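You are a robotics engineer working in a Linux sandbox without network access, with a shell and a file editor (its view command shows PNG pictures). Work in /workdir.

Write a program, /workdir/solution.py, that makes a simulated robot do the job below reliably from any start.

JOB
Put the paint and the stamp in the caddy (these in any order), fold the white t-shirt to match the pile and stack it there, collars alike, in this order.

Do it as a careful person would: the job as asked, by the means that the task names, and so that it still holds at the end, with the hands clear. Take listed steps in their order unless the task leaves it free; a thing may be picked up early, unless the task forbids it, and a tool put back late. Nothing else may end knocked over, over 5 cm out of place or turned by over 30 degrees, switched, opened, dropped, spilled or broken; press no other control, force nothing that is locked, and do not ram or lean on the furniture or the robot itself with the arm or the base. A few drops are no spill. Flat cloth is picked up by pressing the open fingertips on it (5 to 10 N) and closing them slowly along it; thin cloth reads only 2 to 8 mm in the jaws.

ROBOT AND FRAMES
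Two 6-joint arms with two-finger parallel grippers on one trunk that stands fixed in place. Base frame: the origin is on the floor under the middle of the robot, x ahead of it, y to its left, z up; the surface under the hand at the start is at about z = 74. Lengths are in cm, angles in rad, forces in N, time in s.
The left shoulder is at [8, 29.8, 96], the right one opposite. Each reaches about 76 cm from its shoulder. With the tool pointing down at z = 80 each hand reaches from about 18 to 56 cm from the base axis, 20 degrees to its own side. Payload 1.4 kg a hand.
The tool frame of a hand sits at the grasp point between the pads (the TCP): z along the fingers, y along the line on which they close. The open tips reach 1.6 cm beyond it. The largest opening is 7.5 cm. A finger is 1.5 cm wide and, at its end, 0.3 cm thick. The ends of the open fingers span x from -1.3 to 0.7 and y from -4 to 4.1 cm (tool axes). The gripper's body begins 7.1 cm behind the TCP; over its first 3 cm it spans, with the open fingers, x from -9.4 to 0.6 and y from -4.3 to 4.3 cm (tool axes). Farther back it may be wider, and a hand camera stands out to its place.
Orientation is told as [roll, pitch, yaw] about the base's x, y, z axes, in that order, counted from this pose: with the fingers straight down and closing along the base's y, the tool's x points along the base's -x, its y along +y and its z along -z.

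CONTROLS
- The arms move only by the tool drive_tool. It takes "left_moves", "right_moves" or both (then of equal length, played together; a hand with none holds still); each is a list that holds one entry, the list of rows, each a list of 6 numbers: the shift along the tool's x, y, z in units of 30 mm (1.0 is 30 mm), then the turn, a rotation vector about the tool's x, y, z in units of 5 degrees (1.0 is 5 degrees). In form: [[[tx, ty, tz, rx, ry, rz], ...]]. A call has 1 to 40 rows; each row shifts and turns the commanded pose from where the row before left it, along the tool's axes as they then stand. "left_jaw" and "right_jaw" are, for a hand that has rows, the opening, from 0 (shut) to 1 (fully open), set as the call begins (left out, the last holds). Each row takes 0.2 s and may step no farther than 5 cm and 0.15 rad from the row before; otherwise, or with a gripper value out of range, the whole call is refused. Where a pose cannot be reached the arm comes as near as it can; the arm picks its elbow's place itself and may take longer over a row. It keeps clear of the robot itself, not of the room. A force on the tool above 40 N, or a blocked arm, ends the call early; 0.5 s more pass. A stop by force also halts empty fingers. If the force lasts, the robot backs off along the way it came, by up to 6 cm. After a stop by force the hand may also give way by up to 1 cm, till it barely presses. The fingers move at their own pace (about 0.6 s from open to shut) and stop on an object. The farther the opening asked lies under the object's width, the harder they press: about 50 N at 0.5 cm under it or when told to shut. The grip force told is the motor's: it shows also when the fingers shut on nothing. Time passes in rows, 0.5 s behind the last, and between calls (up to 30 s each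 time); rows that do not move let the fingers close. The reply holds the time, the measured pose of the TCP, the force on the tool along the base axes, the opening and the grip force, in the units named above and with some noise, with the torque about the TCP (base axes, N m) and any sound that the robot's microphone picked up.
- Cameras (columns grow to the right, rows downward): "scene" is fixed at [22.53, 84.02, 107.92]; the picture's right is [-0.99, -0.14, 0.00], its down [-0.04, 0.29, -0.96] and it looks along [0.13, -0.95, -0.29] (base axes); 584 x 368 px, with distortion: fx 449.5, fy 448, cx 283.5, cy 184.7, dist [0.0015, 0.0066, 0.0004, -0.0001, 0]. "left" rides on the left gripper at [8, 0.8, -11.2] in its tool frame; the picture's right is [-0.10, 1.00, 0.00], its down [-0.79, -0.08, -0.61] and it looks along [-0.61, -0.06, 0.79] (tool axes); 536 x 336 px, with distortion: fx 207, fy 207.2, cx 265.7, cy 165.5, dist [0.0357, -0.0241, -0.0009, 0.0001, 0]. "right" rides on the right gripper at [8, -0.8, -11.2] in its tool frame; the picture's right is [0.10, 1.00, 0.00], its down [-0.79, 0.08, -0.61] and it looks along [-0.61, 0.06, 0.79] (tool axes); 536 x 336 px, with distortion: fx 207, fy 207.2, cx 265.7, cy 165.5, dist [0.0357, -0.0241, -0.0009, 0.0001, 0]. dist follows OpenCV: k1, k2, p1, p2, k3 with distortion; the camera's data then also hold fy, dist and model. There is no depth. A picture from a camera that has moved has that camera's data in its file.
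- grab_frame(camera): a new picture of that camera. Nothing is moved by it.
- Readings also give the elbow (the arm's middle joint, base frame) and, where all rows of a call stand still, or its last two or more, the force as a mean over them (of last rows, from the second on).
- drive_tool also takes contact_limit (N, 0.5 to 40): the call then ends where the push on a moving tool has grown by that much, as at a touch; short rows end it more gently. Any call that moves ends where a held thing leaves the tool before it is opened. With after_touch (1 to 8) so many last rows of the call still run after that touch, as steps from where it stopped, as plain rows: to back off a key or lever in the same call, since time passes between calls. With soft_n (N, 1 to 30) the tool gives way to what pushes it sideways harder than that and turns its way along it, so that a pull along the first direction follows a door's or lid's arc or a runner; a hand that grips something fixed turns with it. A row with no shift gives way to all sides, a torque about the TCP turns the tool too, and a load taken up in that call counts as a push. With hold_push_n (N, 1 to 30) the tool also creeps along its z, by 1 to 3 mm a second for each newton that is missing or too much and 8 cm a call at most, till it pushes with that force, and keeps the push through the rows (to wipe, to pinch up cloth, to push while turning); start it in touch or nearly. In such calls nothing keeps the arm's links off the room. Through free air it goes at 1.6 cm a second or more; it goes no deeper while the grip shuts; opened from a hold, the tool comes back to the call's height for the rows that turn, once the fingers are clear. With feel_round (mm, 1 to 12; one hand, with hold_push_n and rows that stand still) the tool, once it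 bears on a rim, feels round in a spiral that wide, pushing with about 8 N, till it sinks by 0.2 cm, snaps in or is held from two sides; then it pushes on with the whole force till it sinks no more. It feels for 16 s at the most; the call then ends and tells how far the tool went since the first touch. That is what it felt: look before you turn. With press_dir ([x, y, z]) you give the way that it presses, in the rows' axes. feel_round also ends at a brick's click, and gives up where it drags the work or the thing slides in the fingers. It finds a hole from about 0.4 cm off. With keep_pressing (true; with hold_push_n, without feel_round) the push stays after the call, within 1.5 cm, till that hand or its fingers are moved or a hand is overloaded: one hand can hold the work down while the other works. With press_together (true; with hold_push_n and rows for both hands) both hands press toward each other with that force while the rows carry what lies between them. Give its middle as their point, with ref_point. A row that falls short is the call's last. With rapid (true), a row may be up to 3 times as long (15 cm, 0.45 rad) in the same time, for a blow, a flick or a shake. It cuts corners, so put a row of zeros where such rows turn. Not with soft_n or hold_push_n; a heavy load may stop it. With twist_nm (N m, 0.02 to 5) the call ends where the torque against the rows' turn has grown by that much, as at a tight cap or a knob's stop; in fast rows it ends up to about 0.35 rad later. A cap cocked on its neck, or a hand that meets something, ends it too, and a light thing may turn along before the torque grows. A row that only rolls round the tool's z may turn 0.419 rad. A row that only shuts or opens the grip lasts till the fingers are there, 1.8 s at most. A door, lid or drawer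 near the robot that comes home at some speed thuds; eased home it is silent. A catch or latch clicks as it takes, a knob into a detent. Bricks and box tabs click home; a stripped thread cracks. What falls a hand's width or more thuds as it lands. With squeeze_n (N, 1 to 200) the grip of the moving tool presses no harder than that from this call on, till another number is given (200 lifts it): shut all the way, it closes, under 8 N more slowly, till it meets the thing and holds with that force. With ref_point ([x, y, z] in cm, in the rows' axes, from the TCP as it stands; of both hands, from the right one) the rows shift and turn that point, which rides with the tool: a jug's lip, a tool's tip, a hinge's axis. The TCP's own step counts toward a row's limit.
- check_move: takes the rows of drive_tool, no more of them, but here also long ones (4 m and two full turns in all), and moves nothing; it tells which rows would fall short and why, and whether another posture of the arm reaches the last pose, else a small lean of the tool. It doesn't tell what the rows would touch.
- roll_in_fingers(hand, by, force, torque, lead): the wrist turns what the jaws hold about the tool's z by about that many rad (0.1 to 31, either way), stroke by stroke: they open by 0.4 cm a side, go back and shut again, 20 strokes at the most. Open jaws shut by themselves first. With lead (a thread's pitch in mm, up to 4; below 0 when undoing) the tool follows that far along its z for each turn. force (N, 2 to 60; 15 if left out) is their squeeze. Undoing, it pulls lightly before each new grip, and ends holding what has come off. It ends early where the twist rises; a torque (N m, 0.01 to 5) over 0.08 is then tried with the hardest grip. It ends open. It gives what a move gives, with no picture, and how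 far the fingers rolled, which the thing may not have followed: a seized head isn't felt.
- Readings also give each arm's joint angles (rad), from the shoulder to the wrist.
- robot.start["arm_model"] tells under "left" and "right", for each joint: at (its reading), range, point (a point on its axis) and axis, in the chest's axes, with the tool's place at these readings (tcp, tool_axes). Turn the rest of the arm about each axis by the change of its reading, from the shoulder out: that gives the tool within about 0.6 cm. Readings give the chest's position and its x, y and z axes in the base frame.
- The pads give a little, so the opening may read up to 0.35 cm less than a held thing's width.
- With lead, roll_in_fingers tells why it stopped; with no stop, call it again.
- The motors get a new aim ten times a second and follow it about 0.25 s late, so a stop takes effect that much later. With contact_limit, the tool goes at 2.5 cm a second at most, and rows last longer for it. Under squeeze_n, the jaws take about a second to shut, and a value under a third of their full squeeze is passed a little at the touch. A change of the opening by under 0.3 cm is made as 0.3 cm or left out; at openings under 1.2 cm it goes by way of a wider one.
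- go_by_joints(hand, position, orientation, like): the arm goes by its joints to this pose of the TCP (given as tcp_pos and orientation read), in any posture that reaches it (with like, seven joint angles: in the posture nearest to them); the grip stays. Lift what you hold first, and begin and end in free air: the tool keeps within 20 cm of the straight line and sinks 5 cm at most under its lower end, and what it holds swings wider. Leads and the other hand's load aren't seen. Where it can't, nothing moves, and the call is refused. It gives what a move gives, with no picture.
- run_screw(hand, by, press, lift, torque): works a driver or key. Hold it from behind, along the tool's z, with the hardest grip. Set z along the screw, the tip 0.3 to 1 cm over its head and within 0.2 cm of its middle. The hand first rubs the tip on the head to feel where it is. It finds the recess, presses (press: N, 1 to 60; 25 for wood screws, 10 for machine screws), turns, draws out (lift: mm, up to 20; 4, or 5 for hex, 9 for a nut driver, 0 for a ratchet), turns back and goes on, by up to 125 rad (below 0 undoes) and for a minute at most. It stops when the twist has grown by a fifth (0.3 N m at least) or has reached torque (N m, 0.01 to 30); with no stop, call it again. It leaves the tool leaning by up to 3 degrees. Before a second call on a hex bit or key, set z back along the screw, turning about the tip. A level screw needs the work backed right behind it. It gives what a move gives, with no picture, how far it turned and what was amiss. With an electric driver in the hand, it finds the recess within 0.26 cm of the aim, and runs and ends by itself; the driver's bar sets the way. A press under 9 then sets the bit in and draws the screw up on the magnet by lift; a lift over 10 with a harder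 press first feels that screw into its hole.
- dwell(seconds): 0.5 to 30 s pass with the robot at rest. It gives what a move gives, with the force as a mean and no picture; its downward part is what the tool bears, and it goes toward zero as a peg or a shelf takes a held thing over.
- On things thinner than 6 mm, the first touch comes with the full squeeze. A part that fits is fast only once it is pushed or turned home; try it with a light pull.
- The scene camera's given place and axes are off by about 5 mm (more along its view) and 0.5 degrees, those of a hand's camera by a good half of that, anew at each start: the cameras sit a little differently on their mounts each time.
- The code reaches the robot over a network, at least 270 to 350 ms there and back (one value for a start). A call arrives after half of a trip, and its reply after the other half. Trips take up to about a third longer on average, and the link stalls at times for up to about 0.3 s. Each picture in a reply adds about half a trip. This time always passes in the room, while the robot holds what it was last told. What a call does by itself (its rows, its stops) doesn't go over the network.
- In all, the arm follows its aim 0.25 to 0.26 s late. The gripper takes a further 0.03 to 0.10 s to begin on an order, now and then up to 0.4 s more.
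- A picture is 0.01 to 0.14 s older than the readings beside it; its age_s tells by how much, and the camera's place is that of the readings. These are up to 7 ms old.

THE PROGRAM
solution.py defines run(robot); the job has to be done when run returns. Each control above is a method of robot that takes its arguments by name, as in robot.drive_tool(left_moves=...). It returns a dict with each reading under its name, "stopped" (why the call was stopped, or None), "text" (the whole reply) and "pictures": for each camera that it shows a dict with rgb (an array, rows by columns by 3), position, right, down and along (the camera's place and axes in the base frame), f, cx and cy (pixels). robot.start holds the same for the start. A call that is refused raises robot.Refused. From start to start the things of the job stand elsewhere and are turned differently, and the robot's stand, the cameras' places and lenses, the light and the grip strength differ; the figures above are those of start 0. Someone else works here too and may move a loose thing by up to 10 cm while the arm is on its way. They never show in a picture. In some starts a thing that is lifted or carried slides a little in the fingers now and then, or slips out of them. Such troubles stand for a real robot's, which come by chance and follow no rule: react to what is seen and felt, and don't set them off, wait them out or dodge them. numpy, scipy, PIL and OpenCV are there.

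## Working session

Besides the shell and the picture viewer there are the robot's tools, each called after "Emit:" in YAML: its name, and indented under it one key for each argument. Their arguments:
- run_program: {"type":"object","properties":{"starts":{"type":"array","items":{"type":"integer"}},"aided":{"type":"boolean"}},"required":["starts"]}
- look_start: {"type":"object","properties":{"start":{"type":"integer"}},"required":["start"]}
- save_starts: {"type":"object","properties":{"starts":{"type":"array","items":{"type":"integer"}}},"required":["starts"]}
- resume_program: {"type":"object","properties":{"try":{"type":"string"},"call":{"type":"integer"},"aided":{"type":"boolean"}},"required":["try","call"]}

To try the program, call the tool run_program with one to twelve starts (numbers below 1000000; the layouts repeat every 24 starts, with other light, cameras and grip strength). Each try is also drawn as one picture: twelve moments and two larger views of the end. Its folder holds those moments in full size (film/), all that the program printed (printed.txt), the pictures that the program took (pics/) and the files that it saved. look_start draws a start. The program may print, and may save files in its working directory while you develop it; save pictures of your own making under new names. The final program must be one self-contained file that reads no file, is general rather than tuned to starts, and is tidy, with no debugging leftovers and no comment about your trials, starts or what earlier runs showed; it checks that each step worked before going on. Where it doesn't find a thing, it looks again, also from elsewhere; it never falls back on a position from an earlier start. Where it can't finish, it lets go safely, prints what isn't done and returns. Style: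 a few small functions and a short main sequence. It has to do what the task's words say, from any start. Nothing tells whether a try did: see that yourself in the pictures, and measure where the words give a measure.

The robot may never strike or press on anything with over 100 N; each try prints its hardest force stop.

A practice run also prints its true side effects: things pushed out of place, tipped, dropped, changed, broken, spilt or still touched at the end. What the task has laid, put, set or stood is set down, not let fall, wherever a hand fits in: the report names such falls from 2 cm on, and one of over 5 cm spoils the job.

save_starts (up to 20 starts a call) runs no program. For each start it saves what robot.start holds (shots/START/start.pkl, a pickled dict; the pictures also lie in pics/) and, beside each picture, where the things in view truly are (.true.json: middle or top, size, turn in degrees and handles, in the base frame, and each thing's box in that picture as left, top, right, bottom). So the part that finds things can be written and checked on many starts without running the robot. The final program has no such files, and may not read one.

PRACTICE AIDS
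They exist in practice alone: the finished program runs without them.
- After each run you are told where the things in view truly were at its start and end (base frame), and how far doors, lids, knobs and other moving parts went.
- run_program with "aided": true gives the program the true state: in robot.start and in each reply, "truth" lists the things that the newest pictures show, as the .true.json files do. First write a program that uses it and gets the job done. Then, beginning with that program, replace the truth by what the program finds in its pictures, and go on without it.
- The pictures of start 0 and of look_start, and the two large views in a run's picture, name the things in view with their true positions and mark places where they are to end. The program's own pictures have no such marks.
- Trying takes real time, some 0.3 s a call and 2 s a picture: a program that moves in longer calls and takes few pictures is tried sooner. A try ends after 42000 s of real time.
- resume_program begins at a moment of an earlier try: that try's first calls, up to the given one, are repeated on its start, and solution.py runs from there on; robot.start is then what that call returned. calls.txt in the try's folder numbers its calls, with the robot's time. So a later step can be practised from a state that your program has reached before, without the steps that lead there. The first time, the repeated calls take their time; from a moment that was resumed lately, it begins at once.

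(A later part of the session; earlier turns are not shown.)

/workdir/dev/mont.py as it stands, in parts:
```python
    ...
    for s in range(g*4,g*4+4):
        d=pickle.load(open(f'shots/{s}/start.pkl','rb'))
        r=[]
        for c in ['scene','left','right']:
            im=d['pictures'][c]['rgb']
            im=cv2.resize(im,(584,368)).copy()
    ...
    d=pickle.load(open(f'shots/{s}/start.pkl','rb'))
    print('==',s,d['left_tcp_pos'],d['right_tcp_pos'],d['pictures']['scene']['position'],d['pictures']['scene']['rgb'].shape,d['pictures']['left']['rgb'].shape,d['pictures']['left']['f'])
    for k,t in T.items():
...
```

View /workdir/dev/m0.png

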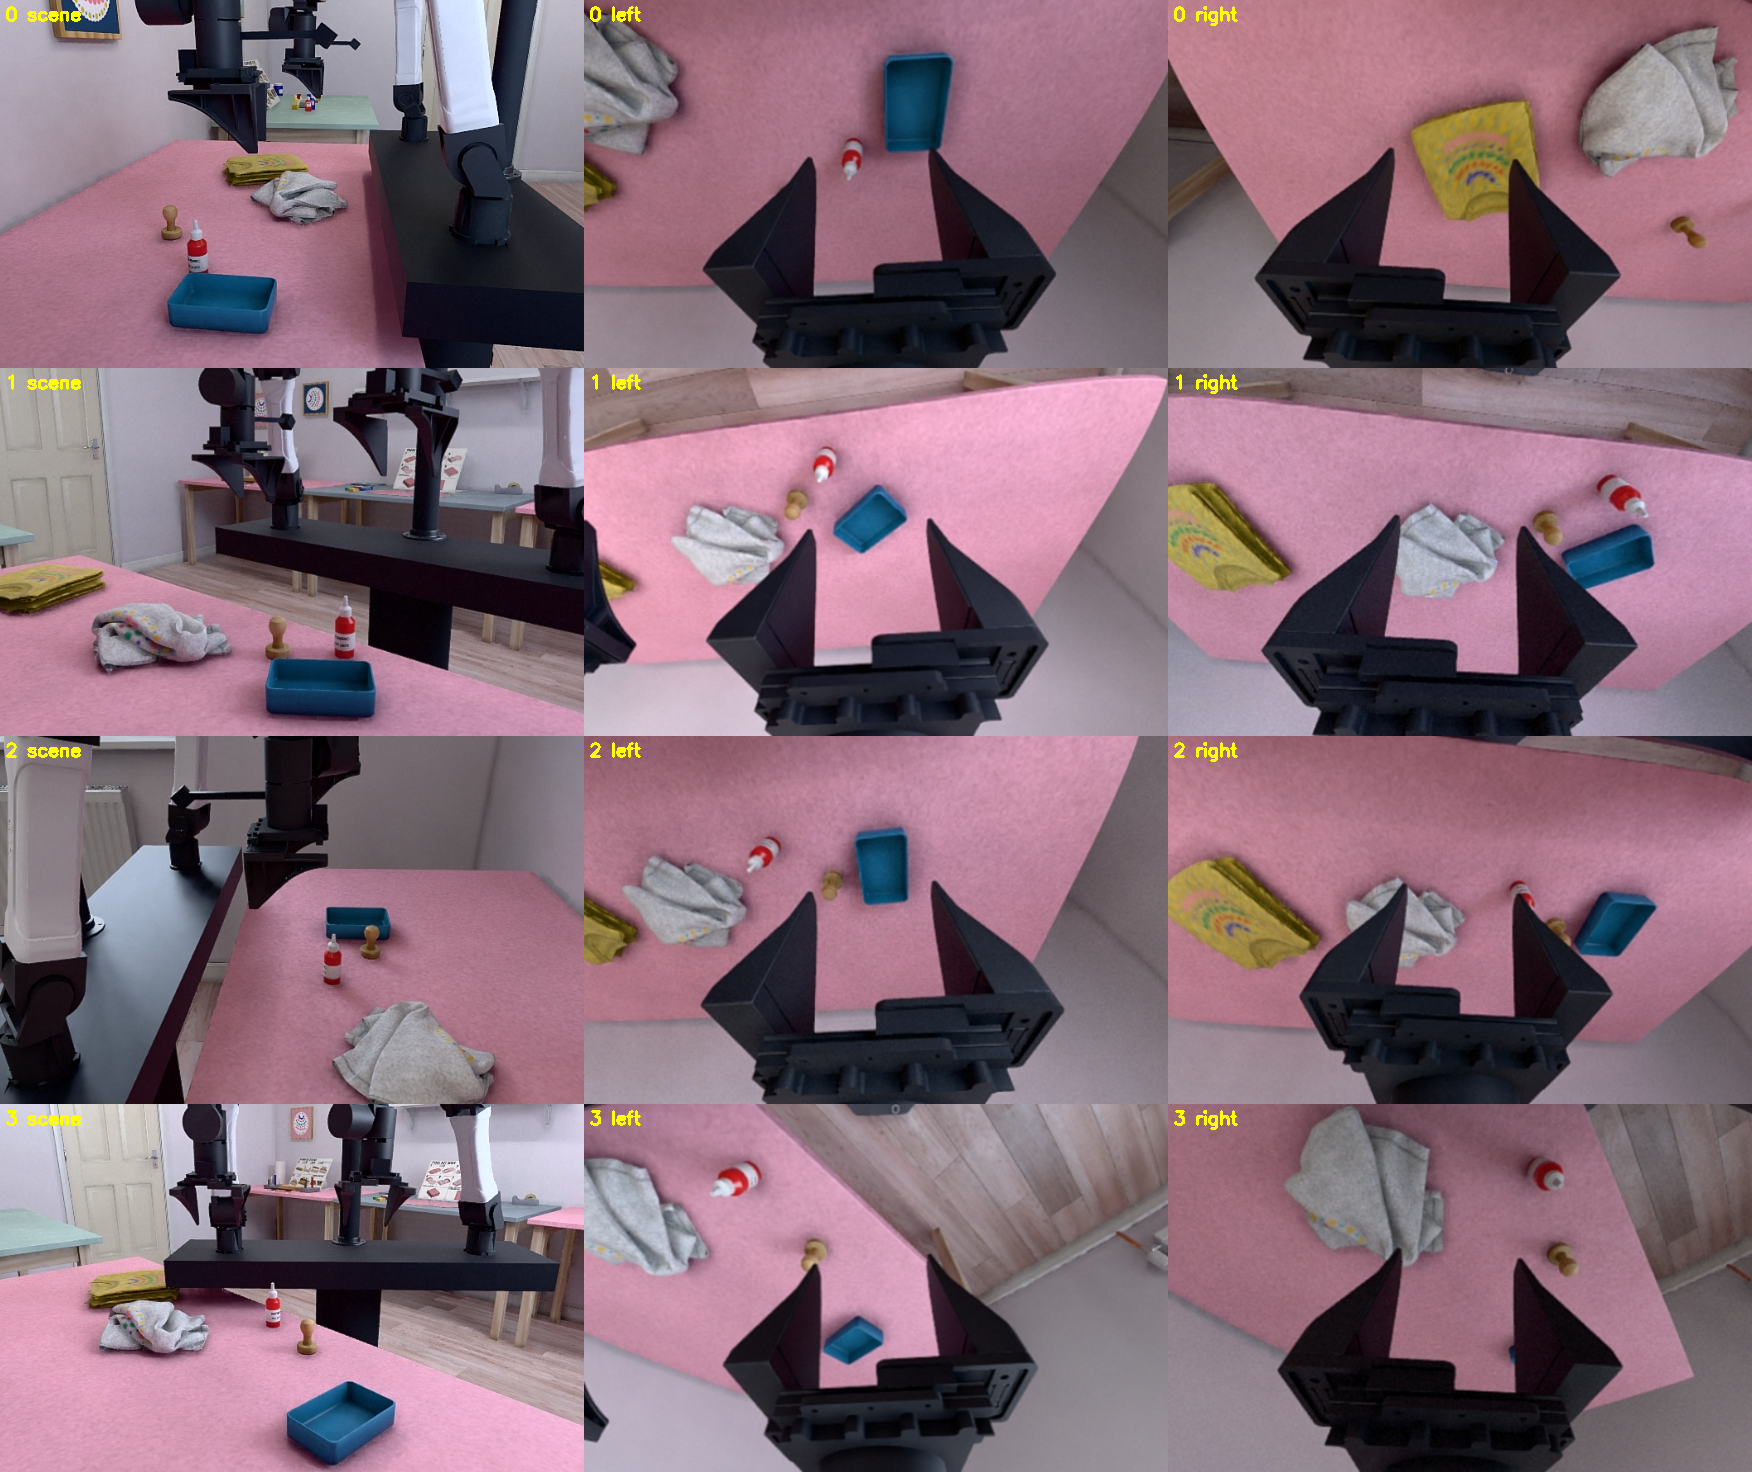

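View /workdir/dev/m1.png

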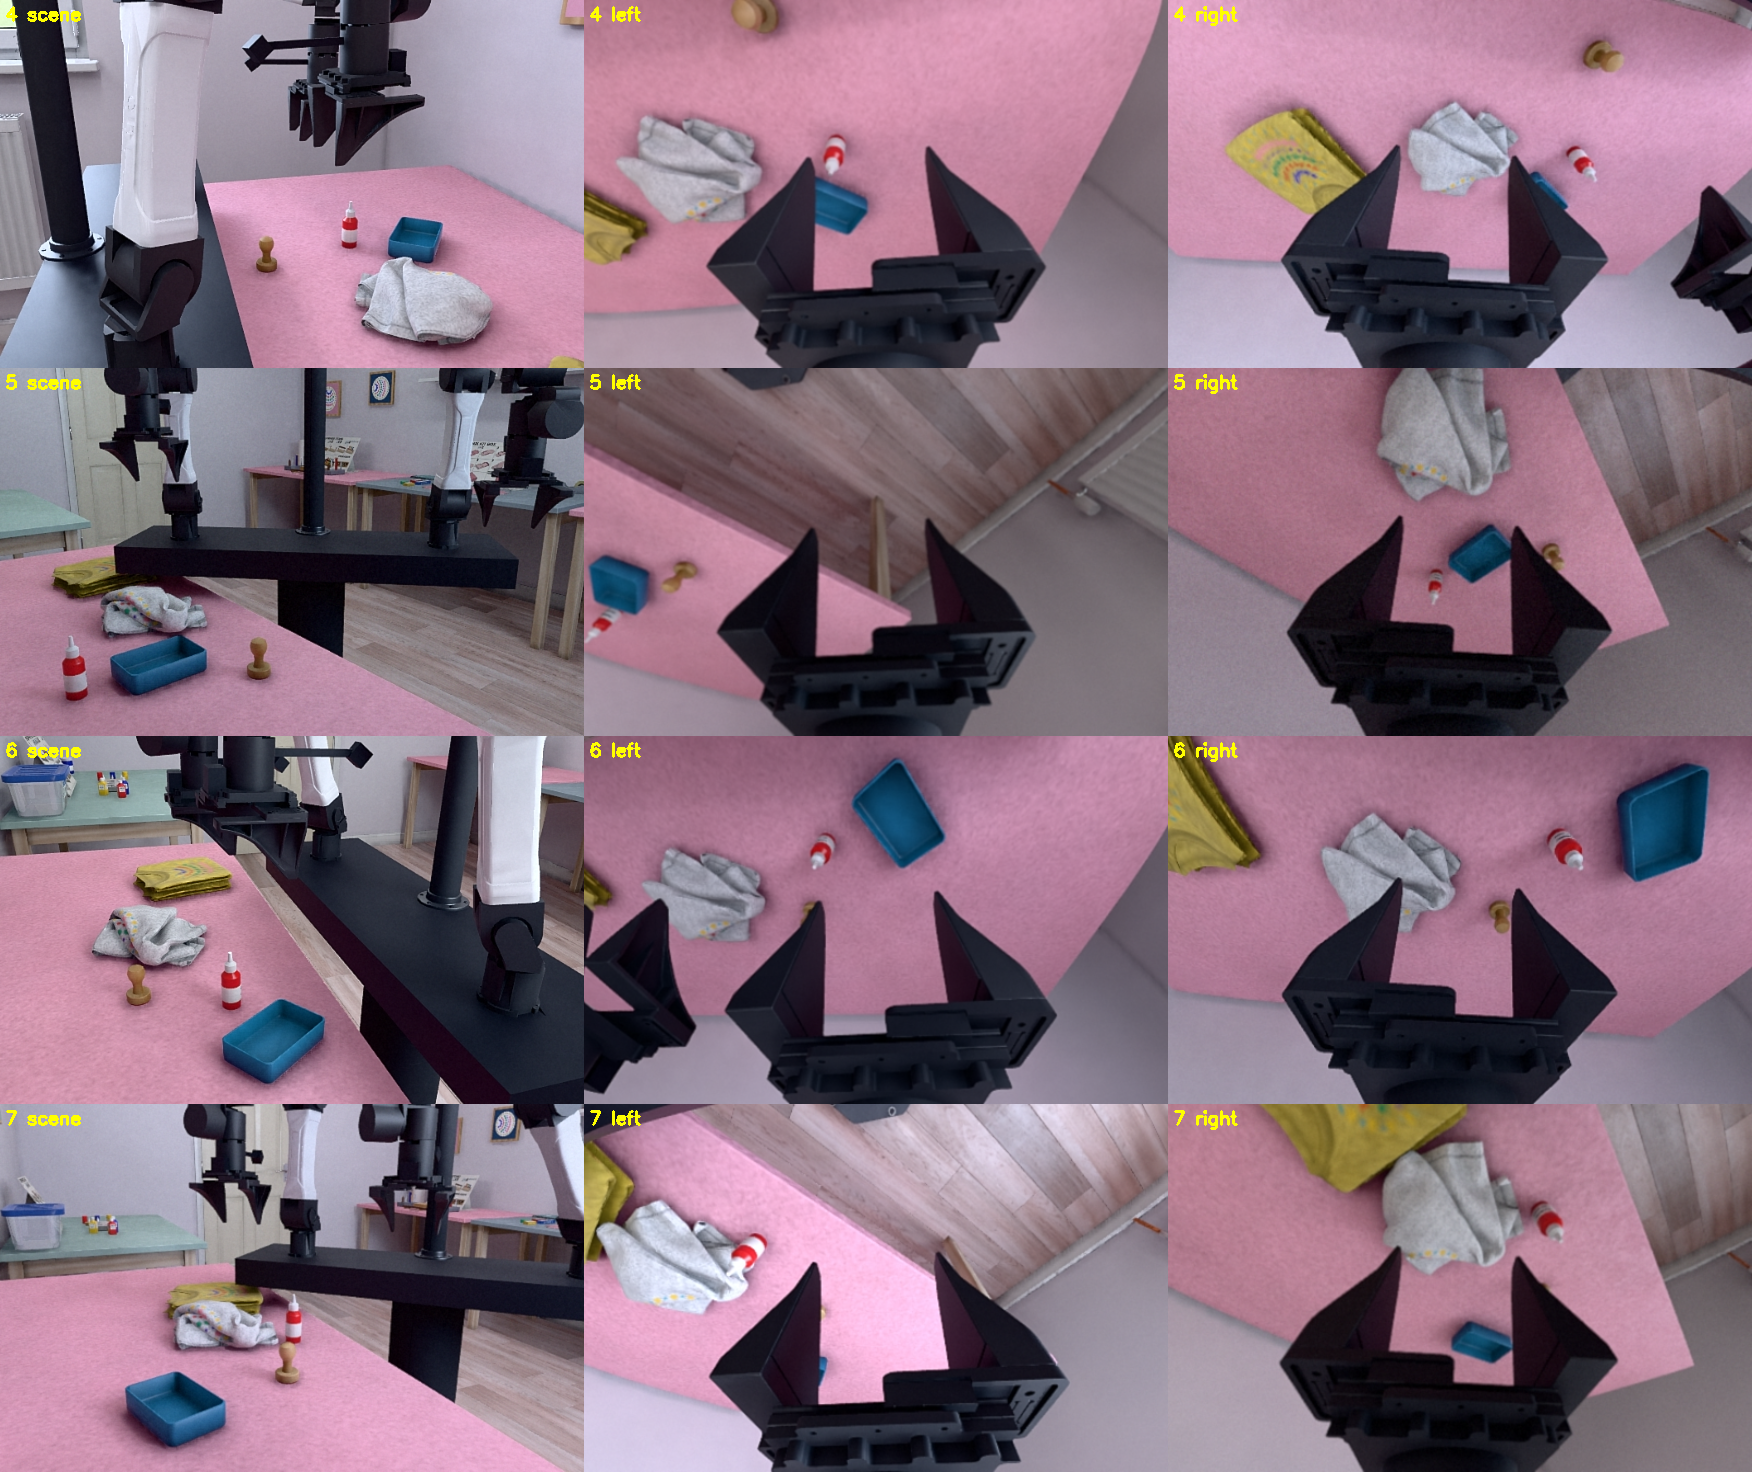

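```bash
cd /workdir; cat > dev/top.py <<'E'
import pickle,cv2,numpy as np,json,glob
def proj(cam,P):
    d=P-cam['position']
    x=d@cam['right'];y=d@cam['down'];z=d@cam['along']
    zz=np.maximum(z,1e-3)
    a=x/zz;b=y/zz
    r2=a*a+b*b
    k1,k2,p1,p2,k3=cam['dist']
    s=1+k1*r2+k2*r2*r2+k3*r2**3
    u=a*s+2*p1*a*b+p2*(r2+2*a*a); v=b*s+p1*(r2+2*b*b)+2*p2*a*b
    u=cam['f']*u+cam['cx'];v=cam['fy']*v+cam['cy']
    bad=(z<1)|(r2>2.6)
    u[bad]=-99;v[bad]=-99
    return u,v
S=2.2
xs=np.arange(100,-20,-1/S);ys=np.arange(80,-100,-1/S)
X,Y=np.meshgrid(xs,ys,indexing='ij')
P=np.stack([X,Y,0*X+74],-1)
ims=[]
for s in range(24):
    d=pickle.load(open(f'shots/{s}/start.pkl','rb'))
    out=np.zeros(X.shape+(3,),np.uint8)
    for c in ['scene','left','right']:
        cam=d['pictures'][c]
        u,v=proj(cam,P)
        im=cv2.remap(cam['rgb'],u.astype('f4'),v.astype('f4'),cv2.INTER_LINEAR)
        m=im.max(-1)>70
        out[m]=im[m]
    def px(x,y): return (int((80-y)*S),int((100-x)*S))
    for sy in(30,-30):
        cv2.circle(out,px(6,sy),4,(255,255,255),-1)
        cv2.circle(out,px(6,sy),int(50*S),(0,255,0),1)
    cv2.putText(out,str(s),(5,20),0,0.7,(255,255,0),2)
    ims.append(out)
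cv2.imwrite('dev/top.png',np.vstack([np.hstack(ims[i*4:i*4+4]) for i in range(6)])[:,:,::-1])
E
python3 dev/top.py
```

```text
(no output)
```

View /workdir/dev/top.png

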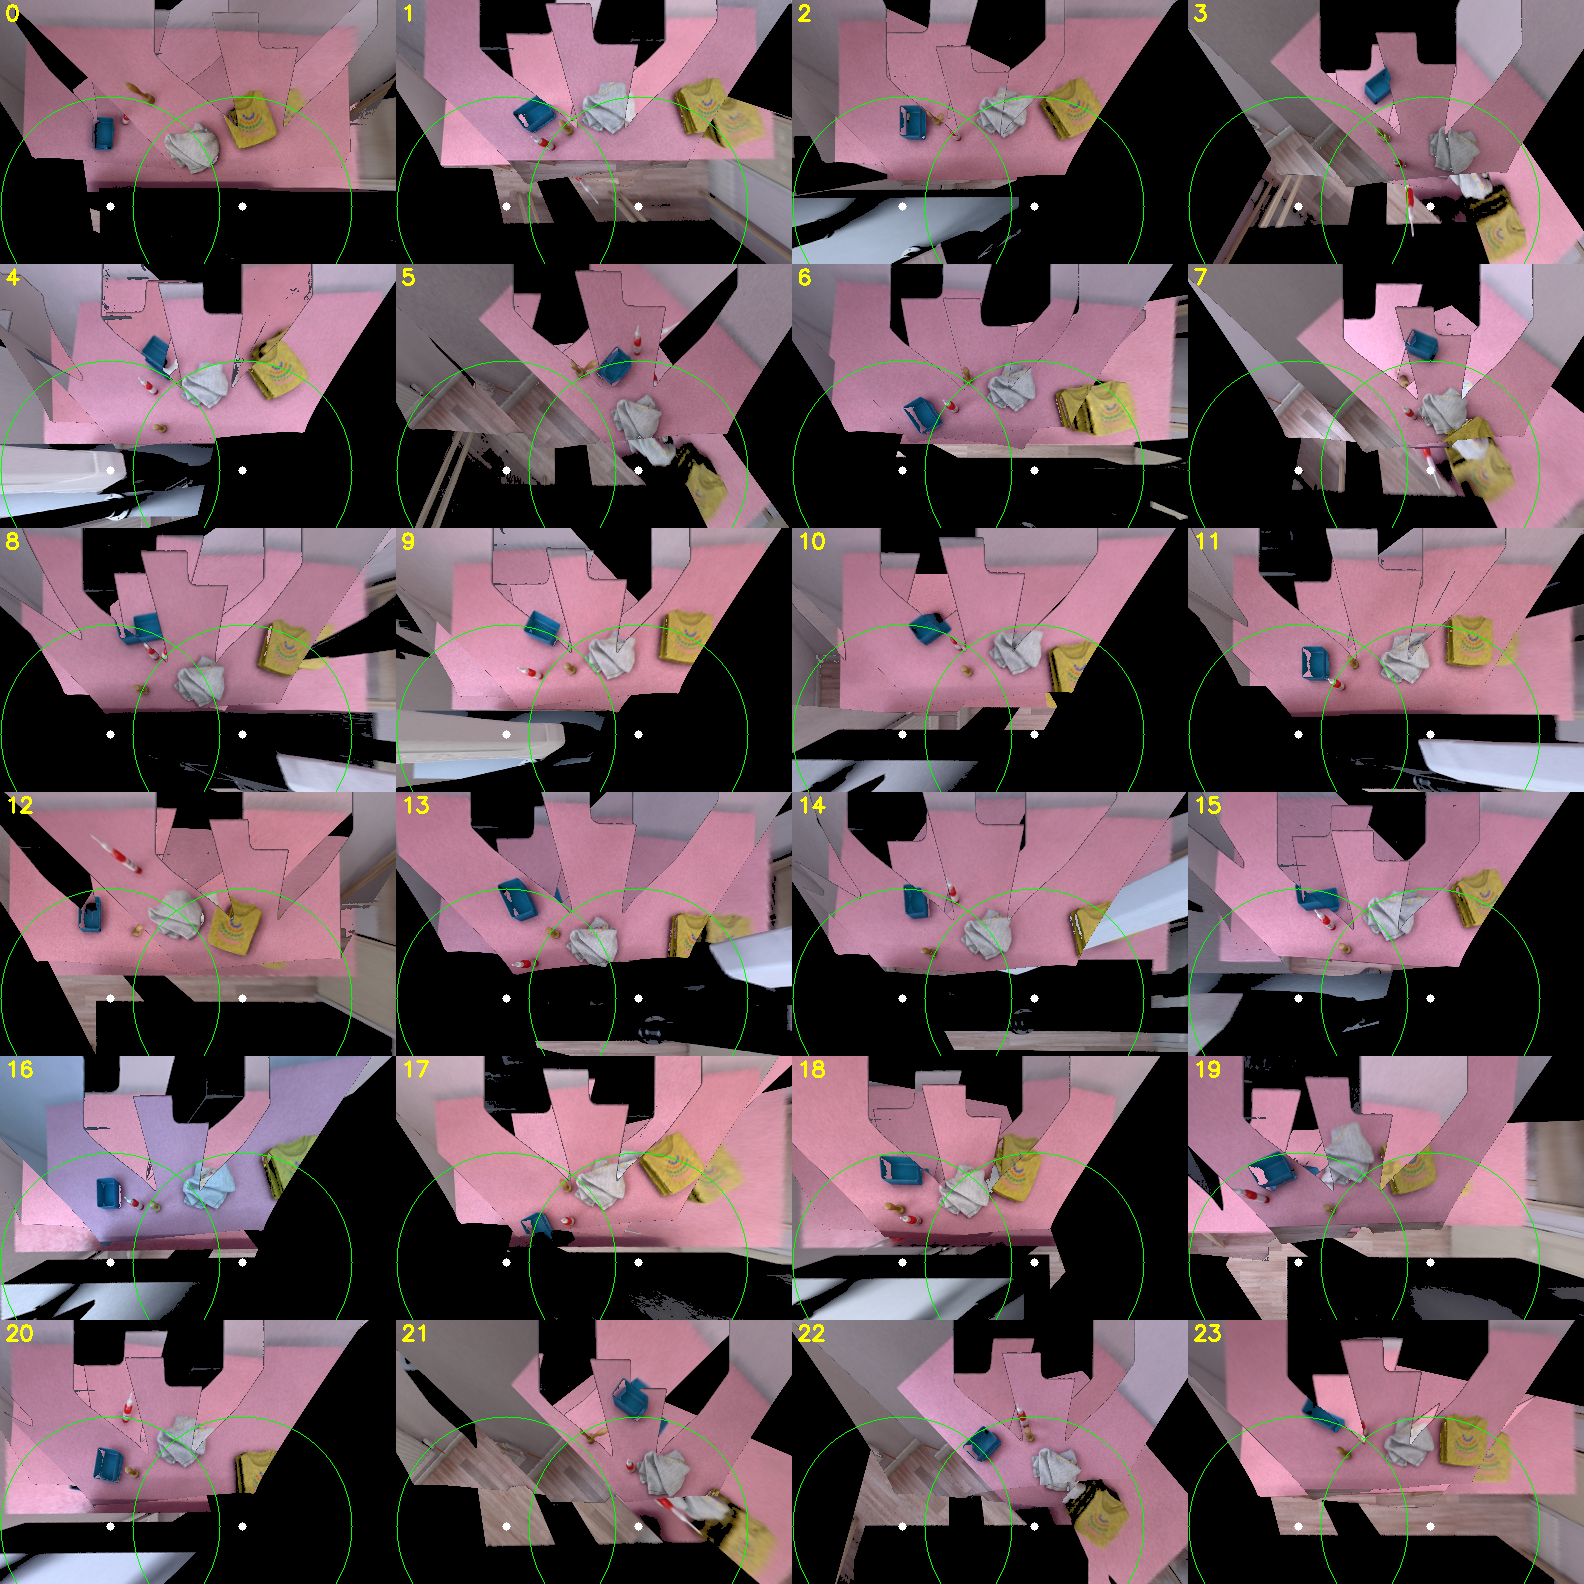

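```bash
cd /workdir; cat > dev/err.py <<'E'
import pickle,cv2,numpy as np,json,glob
exec(open('dev/top.py').read().split('S=2.2')[0])
for s in range(24):
    d=pickle.load(open(f'shots/{s}/start.pkl','rb'))
    line=f'{s:2d} '
    for c in ['scene','left','right']:
        cam=d['pictures'][c]
        line+=f'| {c} '
        for t in json.load(open(f'shots/{s}/pics/000_{c}.true.json'))['things']:
            if t['name'] in('paint','stamp'):
                u,v=proj(cam,np.array([t['centre']]))
                b=t['box']
                line+=f"({(b[0]+b[2])/2-u[0]:5.1f},{(b[1]+b[3])/2-v[0]:5.1f})"
    print(line)
# heap geometry
for s in range(24):
    T={}
    for f in sorted(glob.glob(f'shots/{s}/pics/*.true.json')):
        for t in json.load(open(f))['things']:
            if t['name'].startswith('white'): T=t
    c=np.array(T['centre']);n=np.array(T['neck'])-c;a=np.arctan2(n[1],n[0])
    R=np.array([[np.cos(a),np.sin(a)],[-np.sin(a),np.cos(a)]])
    print(s,round(np.degrees(a)),np.round((np.array(T['own_corners'])[:,:2]-c[:2])@R.T,1).tolist())
E
python3 dev/err.py
cat > solution.py <<'E'
import time, os, sys
import numpy as np
def run(robot):
    print(os.getcwd(), os.listdir('.'), os.path.exists('/workdir/dev'), sys.version, os.cpu_count())
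    print([a for a in dir(robot) if not a.startswith('_')])
    def go(name, **k):
        t=time.time()
        r=getattr(robot,name)(**k)
        print('---',name,round(time.time()-t,2),'pics',list(r.get('pictures',{})), round(time.time()-t,2))
        print(r['text'])
        return r
    z=[[0,0,0,0,0,0]]
    r=go('drive_tool',left_moves=[z],right_moves=[z])
    print(r.keys())
    go('drive_tool',left_moves=[z*3])
    go('drive_tool',left_moves=[[[0,0,-1,0,0,0]]*4])
    go('drive_tool',left_moves=[z*3])
    go('drive_tool',left_moves=[z*3])
    go('drive_tool',left_moves=[[[0,0,1,0,0,0]]*4])
    go('drive_tool',left_moves=[z*3])
    go('drive_tool',left_moves=[z*3])
    go('dwell',seconds=2)
    go('grab_frame',camera='scene')
    go('check_move',left_moves=[[[-10,0,0,0,0,0]]])
E
```

```text
Traceback (most recent call last):
  File "/workdir/dev/err.py", line 12, in <module>
    b=t['box']
      ~^^^^^^^
KeyError: 'box'
```

Emit:
run_program:
  starts: [0]
  aided: true

```text
start 0: the program ran to its end; ended at 15 s after 11 calls; force stops 0; side effects: none; picture: runs/004_start0/film.png
truly, at the start (base frame, cm): paint middle [44.8, 23.9, 78.7], turned 163.0 degrees; caddy top [38.0, 33.5, 74.4], turned -90.0 degrees; stamp middle [54.6, 10.1, 77.1], turned -127.0 degrees; white t-shirt middle [32.8, -11.3, 76.2], its own corners (two of the hem, then the upper outer ends) [[27.3, -12.0, 74.3], [33.4, -10.9, 74.2], [34.0, -18.2, 74.1], [32.2, 1.0, 74.2]], the middle of its top edge [38.3, -9.4, 74.2], 22% lying open; caddy middle [38.0, 33.5, 75.7], turned -90.0 degrees; folded yellow t-shirt middle [44.7, -33.7, 77.1], turned -68.0 degrees; folded yellow t-shirt middle [45.6, -32.9, 75.0], turned -71.0 degrees
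truly, at the end (base frame, cm): paint middle [44.8, 23.9, 78.7], turned 163.0 degrees; caddy top [38.0, 33.5, 74.4], turned -90.0 degrees; stamp middle [54.6, 10.1, 77.1], turned -127.0 degrees; white t-shirt middle [32.8, -11.3, 76.2], its own corners (two of the hem, then the upper outer ends) [[27.3, -12.0, 74.3], [33.4, -10.9, 74.2], [34.0, -18.2, 74.1], [32.2, 1.0, 74.2]], the middle of its top edge [38.3, -9.4, 74.2], 22% lying open; caddy middle [38.0, 33.5, 75.7], turned -90.0 degrees; folded yellow t-shirt middle [44.7, -33.7, 77.1], turned -68.0 degrees; folded yellow t-shirt middle [45.6, -32.9, 75.0], turned -71.0 degrees
er_force: 0.2
left_joint angles: [0.068, 0.246, 0.0, 1.833, 1.054, 1.573, 0.07]
left_elbow: [14.38, 29.39, 121.59]
right_tcp_pos: [30.41, -38.52, 96.91]
right_orientation: [-0.01, 0.005, -0.002]
right_force: [0.5, -0.9, -0.2]
right_mean force: [0.29, -0.12, -0.29]
right_ft_torque: [-0.02, 0.03, -0.01]
right_opening: 7.5
right_gripper_force: 0.0
right_joint angles: [-0.283, 0.11, 0.0, 1.754, 1.279, 1.581, -0.279]
right_elbow: [10.7, -31.4, 122.21]
left joints allow a turn about the tool's z of: [2.269, -2.094]
chest position: [-0.01, 0.0, 95.99]
chest axes: [[1.0, 0.0, 0.0], [0.0, 1.0, 0.0], [0.0, 0.0, 1.0]]
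--- drive_tool 1.15 pics [] 1.15
t: 11.3
left_tcp_pos: [34.46, 27.79, 90.86]
left_orientation: [0.001, -0.007, 0.0]
left_force: [-0.8, -0.1, 1.0]
left_mean force: [-0.05, -0.4, 0.59]
left_ft_torque: [0.03, 0.06, 0.02]
left_opening: 7.5
left_gripper_force: 0.0
left_joint angles: [0.068, 0.246, 0.0, 1.833, 1.054, 1.573, 0.07]
left_elbow: [14.38, 29.39, 121.59]
right_tcp_pos: [30.41, -38.52, 96.91]
right_orientation: [-0.01, 0.005, -0.002]
right_force: [0.1, -0.4, 0.0]
right_mean force: [-0.01, 0.44, 0.05]
right_ft_torque: [0.0, 0.0, 0.0]
right_opening: 7.5
right_gripper_force: 0.0
right_joint angles: [-0.283, 0.11, 0.0, 1.754, 1.279, 1.581, -0.279]
right_elbow: [10.7, -31.4, 122.21]
left joints allow a turn about the tool's z of: [2.269, -2.094]
chest position: [-0.01, 0.0, 95.99]
chest axes: [[1.0, 0.0, 0.0], [0.0, 1.0, 0.0], [0.0, 0.0, 1.0]]
--- dwell 2.38 pics [] 2.38
t: 14.2
left_tcp_pos: [34.45, 27.79, 90.85]
left_orientation: [0.001, -0.007, 0.0]
left_force: [0.1, 1.0, 0.1]
left_mean force: [0.16, -0.23, 0.67]
left_ft_torque: [0.01, 0.03, 0.02]
left_opening: 7.5
left_gripper_force: 0.1
left_joint angles: [0.068, 0.246, 0.0, 1.833, 1.054, 1.573, 0.07]
left_elbow: [14.38, 29.39, 121.59]
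right_tcp_pos: [30.41, -38.52, 96.91]
right_orientation: [-0.01, 0.005, -0.002]
right_force: [0.4, 0.0, 0.8]
right_mean force: [0.04, 0.03, -0.04]
right_ft_torque: [-0.03, 0.04, -0.02]
right_opening: 7.5
right_gripper_force: 0.0
right_joint angles: [-0.283, 0.11, 0.0, 1.754, 1.279, 1.581, -0.279]
right_elbow: [10.7, -31.4, 122.21]
chest position: [-0.01, 0.0, 95.99]
chest axes: [[1.0, 0.0, 0.0], [0.0, 1.0, 0.0], [0.0, 0.0, 1.0]]
--- grab_frame 0.96 pics ['scene'] 0.96
taken
--- check_move 0.51 pics [] 0.51
left hand would fall short: row 1 (row 1: joint 4 at its end (1 is at the shoulder); short by 13.2 cm and 0.0 rad; no clear posture reaches the last pose from here)
```

```bash
cd /workdir; ls -R runs/004_start0; cat runs/004_start0/calls.txt; grep -v -E '^right|^chest|elbow|torque|gripper_force|opening' runs/004_start0/printed.txt; sed -i "s/in('paint','stamp'):/in('paint','stamp') and 'box' in t:/" dev/err.py; python3 dev/err.py
```

```text
runs/004_start0:
calls.txt
film
film.png
pics
printed.txt
solution.py

runs/004_start0/film:
00_0s.png
01_0s.png
02_5s.png
03_5s.png
04_5s.png
05_11s.png
06_11s.png
07_15s.png
08_15s.png
09_15s.png
10_15s.png
11_15s.png

runs/004_start0/pics:
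000_left.json
000_left.png
000_right.json
000_right.png
000_scene.json
000_scene.png
012_scene.json
012_scene.png
1 0.9 s drive_tool
2 2.4 s drive_tool
3 3.7 s drive_tool
4 5.2 s drive_tool
5 6.7 s drive_tool
6 8.4 s drive_tool
7 9.8 s drive_tool
8 11.3 s drive_tool
9 14.2 s dwell
10 14.6 s grab_frame
11 15.2 s check_move
/workdir/runs/004_start0 ['.link', 'solution.py', 'printed.txt', 'pics'] True 3.13.15 (main, Aug  5 2026, 12:25:43) [GCC 15.3.0] 2
['Refused', 'start']
--- drive_tool 0.78 pics [] 0.78
t: 0.9
left_tcp_pos: [34.35, 27.62, 97.2]
left_orientation: [0.002, -0.002, 0.0]
left_force: [0.8, 0.6, 0.8]
left_mean force: [-0.2, -0.28, 0.08]
left_joint angles: [0.073, 0.213, 0.0, 1.621, 1.306, 1.573, 0.073]
left joints allow a turn about the tool's z of: [2.269, -2.094]
--- drive_tool 1.13 pics [] 1.13
t: 2.4
left_tcp_pos: [34.35, 27.62, 97.2]
left_orientation: [0.002, -0.002, 0.0]
left_force: [-0.1, -0.6, 0.0]
left_mean force: [-0.22, 0.31, -0.27]
left_joint angles: [0.073, 0.213, 0.0, 1.621, 1.306, 1.573, 0.073]
left joints allow a turn about the tool's z of: [2.269, -2.094]
--- drive_tool 1.02 pics [] 1.02
t: 3.7
left_tcp_pos: [34.37, 27.6, 102.67]
left_orientation: [0.002, -0.005, -0.002]
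left_force: [0.8, 0.2, 0.4]
left_joint angles: [0.075, 0.229, 0.0, 1.382, 1.525, 1.573, 0.073]
left hand out of reach, approached as far as the arm can: row 2 (row 2: joint 4 at its end (1 is at the shoulder); short by 0.5 cm and 0.0 rad)
left joints allow a turn about the tool's z of: [2.269, -2.094]
--- drive_tool 1.19 pics [] 1.19
t: 5.2
left_tcp_pos: [34.38, 27.66, 102.65]
left_orientation: [0.001, -0.007, 0.0]
left_force: [-1.7, 0.6, -2.2]
left_mean force: [-1.56, 0.06, -1.72]
left_joint angles: [0.073, 0.229, 0.0, 1.381, 1.525, 1.573, 0.073]
left joints allow a turn about the tool's z of: [2.269, -2.094]
--- drive_tool 1.41 pics [] 1.41
t: 6.7
left_tcp_pos: [34.38, 27.66, 102.66]
left_orientation: [0.001, -0.007, 0.0]
left_force: [-1.3, 1.0, -1.3]
left_mean force: [-1.97, 0.29, -1.42]
left_joint angles: [0.073, 0.23, 0.0, 1.381, 1.525, 1.573, 0.073]
left joints allow a turn about the tool's z of: [2.269, -2.094]
--- drive_tool 1.36 pics [] 1.36
t: 8.4
left_tcp_pos: [34.45, 27.82, 90.93]
left_orientation: [0.001, -0.009, 0.002]
left_force: [2.8, -0.5, 0.9]
left_joint angles: [0.068, 0.244, 0.0, 1.833, 1.056, 1.573, 0.068]
left joints allow a turn about the tool's z of: [2.269, -2.094]
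--- drive_tool 1.09 pics [] 1.09
t: 9.8
left_tcp_pos: [34.46, 27.79, 90.86]
left_orientation: [0.001, -0.009, 0.0]
left_force: [0.0, -1.0, 0.5]
left_mean force: [0.32, -0.03, 0.8]
left_joint angles: [0.068, 0.246, 0.0, 1.833, 1.054, 1.573, 0.07]
left joints allow a turn about the tool's z of: [2.269, -2.094]
--- drive_tool 1.15 pics [] 1.15
t: 11.3
left_tcp_pos: [34.46, 27.79, 90.86]
left_orientation: [0.001, -0.007, 0.0]
left_force: [-0.8, -0.1, 1.0]
left_mean force: [-0.05, -0.4, 0.59]
left_joint angles: [0.068, 0.246, 0.0, 1.833, 1.054, 1.573, 0.07]
left joints allow a turn about the tool's z of: [2.269, -2.094]
--- dwell 2.38 pics [] 2.38
t: 14.2
left_tcp_pos: [34.45, 27.79, 90.85]
left_orientation: [0.001, -0.007, 0.0]
left_force: [0.1, 1.0, 0.1]
left_mean force: [0.16, -0.23, 0.67]
left_joint angles: [0.068, 0.246, 0.0, 1.833, 1.054, 1.573, 0.07]
--- grab_frame 0.96 pics ['scene'] 0.96
taken
--- check_move 0.51 pics [] 0.51
left hand would fall short: row 1 (row 1: joint 4 at its end (1 is at the shoulder); short by 13.2 cm and 0.0 rad; no clear posture reaches the last pose from here)
 0 | scene (  3.6, -2.5)(  3.6,  1.1)| left ( -3.6, -1.2)| right (  1.3,  2.0)(  4.3,  0.4)
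 1 | scene ( -1.6, -2.0)( -2.0, -1.8)| left ( -0.7,-12.3)(  0.2,-10.2)| right ( 12.8, -1.7)(  7.8, -1.0)
 2 | scene (  2.1, -7.4)(  1.8, -7.3)| left (  2.0, -5.7)(  2.8, -4.9)| right ( -0.7, -6.3)(  0.4, -3.7)
 3 | scene ( -5.4, -0.2)( -5.2, -0.8)| left ( 16.0,-11.6)(  8.7, -7.5)| right (  3.5,  0.0)(  5.5,  1.4)
 4 | scene ( -0.1,  0.1)( -0.2,  1.0)| left ( -7.2,  1.4)(-10.8,  1.8)| right (-19.2, -8.5)(-16.7, -5.9)
 5 | scene ( -2.0,  0.4)( -2.0,  1.5)| left ( 20.3,  5.1)( 15.8,  2.0)| right (  2.3,  3.6)(  0.0,  3.2)
 6 | scene ( -0.0, -0.3)(  1.0, -0.7)| left (  8.2, -4.7)(  1.1, -7.8)| right (  4.5, -5.1)(  2.9, -5.6)
 7 | scene (  3.0, -1.2)(  2.1, -1.0)| left (  8.4,  6.9)( 17.0, -2.1)| right (  1.6,-15.5)
 8 | scene ( -7.4,  3.5)( -8.9,  3.3)| left ( -4.9,  3.6)(  3.6,  5.0)| right (  9.4,  0.2)( 14.6,  2.2)
 9 | scene (  1.0,  8.8)(  0.9, 10.1)| left (  7.6, -6.6)(  7.6, -9.9)| right ( -3.3,-10.6)( -4.7, -6.5)
10 | scene (  3.2,  2.6)(  2.8,  3.3)| left (  0.8, -8.5)( -3.3, -6.6)| right ( -1.1, -8.4)( -4.3, -2.9)
11 | scene (  1.7,  2.9)(  1.7,  3.2)| left ( -5.9, -0.7)( -5.2, -0.6)| right (  7.9, -5.2)(  6.5, -2.6)
12 | scene ( -0.5, -3.4)( -2.1, -3.4)| left ( -3.6,  1.5)( -1.9, -4.7)| right (  5.9, -1.7)(  0.4, -6.5)
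13 | scene ( -2.7,  2.0)( -1.5,  2.2)| left ( 16.1, -9.3)(  2.7,-12.4)| right ( 22.0, -0.1)( 16.2,  2.9)
14 | scene ( -0.6, -5.5)( -0.8, -3.9)| left ( -3.8, -3.9)| right (-13.7,  1.1)( -9.9,  6.3)
15 | scene (  1.3,  0.4)(  2.2,  0.4)| left ( -8.8, -3.3)( -8.3, -5.5)| right ( -3.8,  6.5)(  2.0,  3.7)
16 | scene ( -1.5, -4.4)( -1.0, -3.5)| left (  2.4,-10.7)(  1.5, -9.1)| right (-19.6, -5.7)(-17.6, -2.1)
17 | scene ( -3.8, -2.8)( -3.0, -3.2)| left (-22.3,  4.1)(-19.8,  8.1)| right ( -3.5,-13.0)(  4.4, -8.2)
18 | scene ( -2.2,  3.7)( -2.5,  3.7)| left ( -2.6,  1.1)( -1.2, -5.5)| right ( 22.1, 15.4)( 19.0, 19.1)
19 | scene ( -1.4,  3.1)( -1.2,  0.4)| left ( 19.6,-21.6)( 19.7,-16.8)| right ( 29.3,  4.7)( 16.8,  3.3)
20 | scene (  0.6, -1.5)( -0.2, -1.1)| left ( -7.6,  2.9)(  4.8, -2.0)| right ( -1.5,  1.7)
21 | scene ( -0.7, -0.9)( -0.5, -1.1)| left ( 53.5,223.5)( 11.3,  4.9)| right ( -4.1,  2.4)( -6.2,  1.8)
22 | scene (  0.7,  4.6)(  1.3,  3.3)| left (-10.6,  2.8)| right ( -5.1, -3.4)( -5.2, -3.2)
23 | scene (  6.6, -1.2)(  6.4, -0.8)| left (  8.5, -9.3)(  7.2,-11.3)| right (  0.1, -1.5)(  7.5,  2.8)
0 19 [[-5.4, 1.1], [0.7, 0.2], [-1.1, -6.9], [3.4, 11.8]]
1 39 [[-5.4, 1.2], [0.7, 0.2], [-1.2, -6.9], [3.5, 11.8]]
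2 29 [[-5.5, 1.1], [0.7, 0.2], [-1.1, -6.9], [3.4, 11.8]]
3 -20 [[-5.4, 1.3], [0.7, 0.2], [-1.2, -6.8], [3.6, 11.8]]
4 38 [[-5.4, 1.2], [0.7, 0.2], [-1.2, -6.9], [3.4, 11.8]]
5 0 [[-5.4, 1.2], [0.7, 0.2], [-1.2, -6.9], [3.5, 11.8]]
6 37 [[-5.5, 1.3], [0.7, 0.2], [-1.2, -6.9], [3.5, 11.8]]
7 6 [[-5.4, 1.2], [0.6, 0.1], [-1.1, -6.9], [3.5, 11.8]]
8 21 [[-5.5, 1.2], [0.6, 0.2], [-1.2, -6.9], [3.4, 11.8]]
9 15 [[-5.5, 1.2], [0.7, 0.2], [-1.2, -6.9], [3.4, 11.8]]
10 16 [[-5.4, 1.2], [0.7, 0.2], [-1.2, -6.9], [3.4, 11.8]]
11 45 [[-5.4, 1.3], [0.6, 0.2], [-1.2, -6.9], [3.6, 11.8]]
12 44 [[-5.4, 1.3], [0.6, 0.2], [-1.2, -6.9], [3.5, 11.8]]
13 16 [[-5.4, 1.2], [0.7, 0.2], [-1.1, -7.0], [3.3, 11.8]]
14 26 [[-5.4, 1.2], [0.6, 0.1], [-1.2, -7.0], [3.4, 11.8]]
15 21 [[-5.5, 1.2], [0.6, 0.2], [-1.2, -6.9], [3.5, 11.7]]
16 46 [[-5.4, 1.2], [0.7, 0.3], [-1.2, -6.9], [3.5, 11.8]]
17 28 [[-5.5, 1.2], [0.7, 0.2], [-1.2, -7.0], [3.5, 11.7]]
18 39 [[-5.4, 1.2], [0.7, 0.2], [-1.2, -6.8], [3.5, 11.8]]
19 54 [[-5.5, 1.3], [0.6, 0.2], [-1.2, -6.9], [3.5, 11.7]]
20 35 [[-5.4, 1.2], [0.7, 0.1], [-1.2, -7.0], [3.4, 11.8]]
21 -6 [[-5.3, 1.2], [0.7, 0.2], [-1.1, -6.9], [3.5, 11.7]]
22 -13 [[-5.4, 1.2], [0.7, 0.2], [-1.2, -6.9], [3.5, 11.8]]
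23 50 [[-5.4, 1.2], [0.7, 0.2], [-1.2, -6.9], [3.6, 11.8]]
```

```bash
cd /workdir; cat > dev/lib.py <<'E'
import time, json, pickle
import numpy as np, cv2
from scipy.spatial.transform import Rotation as Rot, Slerp
np.set_printoptions(precision=2, suppress=True, linewidth=160)
R0=np.diag([-1.,1,-1])
def rpy(o): return Rot.from_euler('xyz',o).as_matrix()@R0
def Rz(a): return Rot.from_euler('z',a).as_matrix()
def ori(yaw=0,tilt=0,az=None):
    """yaw (deg) of the tool; fingers tilted by tilt (deg) toward azimuth az (deg)."""
    az=yaw if az is None else az
    a=np.radians(az); ax=np.array([np.sin(a),-np.cos(a),0])
    return Rot.from_rotvec(ax*np.radians(tilt)).as_matrix()@Rz(np.radians(yaw))@R0
def proj(cam,P):
    d=np.asarray(P,float)-cam['position']
    x=d@cam['right'];y=d@cam['down'];z=d@cam['along']
    zz=np.maximum(z,1e-3);a=x/zz;b=y/zz;r2=a*a+b*b
    k1,k2,p1,p2,k3=cam['dist']
    s=1+k1*r2+k2*r2*r2+k3*r2**3
    u=a*s+2*p1*a*b+p2*(r2+2*a*a); v=b*s+p1*(r2+2*b*b)+2*p2*a*b
    u=cam['f']*u+cam['cx'];v=cam['fy']*v+cam['cy']
    bad=(z<1)|(r2>2.6)
    return np.where(bad,-99,u),np.where(bad,-99,v)
def ik(hand,p,R):
    """joint angles & margin (>0 reachable)"""
    b=np.array([6,30 if hand=='left' else -30,96.])
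    W=np.asarray(p)+R@np.array([-4.39,0,-16.65])-b
    q1=np.arctan2(W[1],W[0]); M=Rz(-q1)@R; z=M[:,2]
    lat=np.arcsin(np.clip(z[1],-1,1)); ph=np.arctan2(z[0],-z[2])
    r=np.hypot(W[0],W[1])-2-7.39*np.sin(ph); h=W[2]+7.39*np.cos(ph)
    L1,L2=26.4,25.22; d=np.hypot(r,h)
    c=np.clip((d*d-L1*L1-L2*L2)/(2*L1*L2),-1,1); e=np.arccos(c)
    q2=np.arctan2(r,h)-np.arctan2(L2*np.sin(e),L1+L2*np.cos(e))
    fore=q2+e
    q3=e+0.2403; q4=(np.pi-ph)-fore-0.2403
    ex=np.array([-np.cos(ph),0,-np.sin(ph)]); q6=np.arctan2(M[:,1]@ex,M[:,0]@ex)
    m=min((L1+L2-d)/20,q2+1.536,2.059-q2,3.054-q3,1.536-abs(q4),1.536-abs(lat),2.059-abs(q6))
    return np.array([q1,q2,q3,q4,lat,q6]),m
class Bot:
    def __init__(s,robot):
        s.r=robot; s.last=robot.start; s.truth=None; s.n=0; s.t0=time.time()
    def pose(s,h): return np.array(s.last[h+'_tcp_pos'],float),rpy(s.last[h+'_orientation'])
    def rows(s,h,way,ns):
        p,R=s.pose(h); out=[]
        for (q,Q),n in zip(way,ns):
            q=p if q is None else np.array(q,float); Q=R if Q is None else Q
            rv=Rot.from_matrix(R.T@Q).as_rotvec()/n; d=(q-p)/n
            for i in range(n):
                out.append([*(R.T@d/3),*(rv/np.radians(5))]); R=R@Rot.from_rotvec(rv).as_matrix()
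            p=q
        return [[float(x) for x in r] for r in out]
    def go(s,left=None,right=None,step=3.,rstep=0.12,hold=0,tag='',**kw):
        ways={h:(w if isinstance(w,list) else [w]) for h,w in(('left',left),('right',right)) if w is not None}
        ns=None
        for h,w in ways.items():
            p,R=s.pose(h);n=[]
            for q,Q in w:
                q=p if q is None else np.array(q,float); Q=R if Q is None else Q
                n.append(max(1,int(np.ceil(max(np.linalg.norm(q-p)/step,Rot.from_matrix(R.T@Q).magnitude()/rstep))))); p,R=q,Q
                if ik(h,q,Q)[1]<0: print('  !! unreachable',h,q,ik(h,q,Q))
            ns=n if ns is None else list(np.maximum(ns,n))
        rows={h:s.rows(h,w,ns)+[[0]*6]*hold for h,w in ways.items()}
        N=len(next(iter(rows.values())))
        for i in range(0,N,40):
            r=s.call('drive_tool',tag,**{h+'_moves':[rw[i:i+40]] for h,rw in rows.items()},**kw)
            if r['stopped']: break
        return r
    def call(s,name,tag='',**kw):
        r=getattr(s.r,name)(**kw); s.n+=1
        if 'left_tcp_pos' in r: s.last=r
        if r.get('truth'): s.truth=r['truth']
        if name!='grab_frame' and 'left_tcp_pos' in r:
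            hs=[h for h in('left','right') if h+'_moves' in kw or kw.get('hand')==h] or ['left','right']
            extra=[l for l in r['text'].split('\n') if not l.startswith(('left_','right_','t:','chest','left joints','right joints'))]
            print(f"#{s.n} {tag} t={r['t']}",*[f"| {h[0]} {r[h+'_tcp_pos']} {r[h+'_orientation']} F{r[h+'_force']} op{r[h+'_opening']} g{r[h+'_gripper_force']}" for h in hs],r['stopped'] or '',*extra,flush=True)
        return r
    def jaw(s,hold=3,tag='jaw',**kw):
        m={}
        for h in('left','right'):
            if h in kw: m[h+'_jaw']=kw.pop(h); m[h+'_moves']=[[[0]*6]*hold]
        return s.call('drive_tool',tag,**m,**kw)
    def pic(s,cam,name=None):
        r=s.call('grab_frame',camera=cam); c=r['pictures'][cam]
        if name:
            pickle.dump((c,{k:v for k,v in s.last.items() if k not in('pictures','text')},r.get('truth')),open(f'{name}.pkl','wb'))
            cv2.imwrite(f'{name}.png',c['rgb'][:,:,::-1])
        return c
    def shirt(s):
        for t in s.truth or []:
            if t['name'].startswith('white'): return t
E
cat > dev/mm.py <<'E'
#!/usr/bin/env python3
"""montage: mm.py out cols scale files..."""
import sys,cv2,numpy as np,os
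out,cols,sc=sys.argv[1],int(sys.argv[2]),float(sys.argv[3])
ims=[]
for f in sys.argv[4:]:
    im=cv2.imread(f); im=cv2.resize(im,None,fx=sc,fy=sc,interpolation=cv2.INTER_CUBIC if sc>1 else cv2.INTER_AREA)
    cv2.putText(im,os.path.basename(f)[:-4] if len(set(map(os.path.dirname,sys.argv[4:])))==1 else f.split('/')[1][4:]+' '+os.path.basename(f)[:-4],(4,14),0,0.5,(0,255,255),1); ims.append(im)
H=max(i.shape[0] for i in ims);W=max(i.shape[1] for i in ims)
R=-(-len(ims)//cols);M=np.zeros((R*H,cols*W,3),np.uint8)
for k,i in enumerate(ims): M[k//cols*H:k//cols*H+i.shape[0],k%cols*W:k%cols*W+i.shape[1]]=i
cv2.imwrite(out,M)
E
chmod +x dev/mm.py
cd dev; python3 -c "
from lib import *
for s in (0,1,3,19):
    d=pickle.load(open(f'../shots/{s}/start.pkl','rb'))
    for h in('left','right'):
        print(ik(h,d[h+'_tcp_pos'],rpy(d[h+'_orientation'])),d[h+'_joint angles'])
"; cd ..
cat > solution.py <<'E'
import sys; sys.path.insert(0,'/workdir/dev')
from lib import *
def run(robot):
    b=Bot(robot)
    b.go(left=([30,40,100],ori(0,10)),right=([38,-11,92],ori(20)))
    b.pic('right','a0')
    b.go(right=([39,-11,85],ori(20,-25)))
    b.pic('right','a1')
    b.go(right=([33,-11,88],ori(110)))
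    b.pic('right','a2')
    b.go(right=([35,-5,88],ori(-60)))
    b.pic('right','a3')
    b.go(right=([33,0,82],ori(20)))
    b.pic('right','a4')
    b.go(right=([32.5,-1.5,76.5],ori(20)))
    b.pic('right','a5')
    b.go(right=([32.5,-1.5,73],ori(20)),contact_limit=6,step=0.5)
    b.pic('right','a6')
    b.jaw(right=0,hold=5,hold_push_n=7)
    b.pic('right','a7'); b.pic('scene','b0')
    b.go(right=([33,-5,95],ori(20)))
    b.pic('right','a8'); b.pic('scene','b1')
    b.go(right=([40,-5,130],ori(20,70)))
    b.pic('scene','b2');print(b.shirt())
    print(time.time()-b.t0)
E
```

```text
(array([-0.07,  0.21,  1.62,  1.31,  0.  ,  0.07]), np.float64(0.22953321103170632)) [0.073, 0.213, 0.0, 1.621, 1.306, 1.573, 0.073]
(array([-0.28,  0.11,  1.75,  1.28, -0.01,  0.28]), np.float64(0.25552764944709994)) [-0.283, 0.11, 0.0, 1.754, 1.279, 1.581, -0.279]
(array([-0.49,  0.21,  1.4 ,  1.54,  0.01,  0.49]), np.float64(-0.002511732108672282)) [0.494, 0.213, 0.0, 1.405, 1.538, 1.576, 0.49]
(array([ 0.49,  0.18,  1.66,  1.3 ,  0.01, -0.48]), np.float64(0.23726512238014053)) [0.485, 0.176, 0.0, 1.663, 1.299, 1.566, 0.483]
(array([-0.85,  0.46,  1.28,  1.41, -0.  ,  0.85]), np.float64(0.12572305885356982)) [0.852, 0.461, 0.0, 1.285, 1.41, 1.567, 0.846]
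(array([ 0.07, -0.05,  1.9 ,  1.28,  0.  , -0.07]), np.float64(0.25452970030323563)) [0.07, -0.044, 0.0, 1.899, 1.281, 1.566, 0.07]
(array([ 1.  ,  0.03,  1.74,  1.37,  0.01, -1.  ]), np.float64(0.16701348806929217)) [-1.0, 0.026, 0.0, 1.738, 1.368, 1.581, -0.998]
(array([ 0.89,  0.55,  1.16,  1.43, -0.  , -0.89]), np.float64(0.10192947231454896)) [0.892, 0.546, 0.0, 1.159, 1.435, 1.573, 0.888]
```

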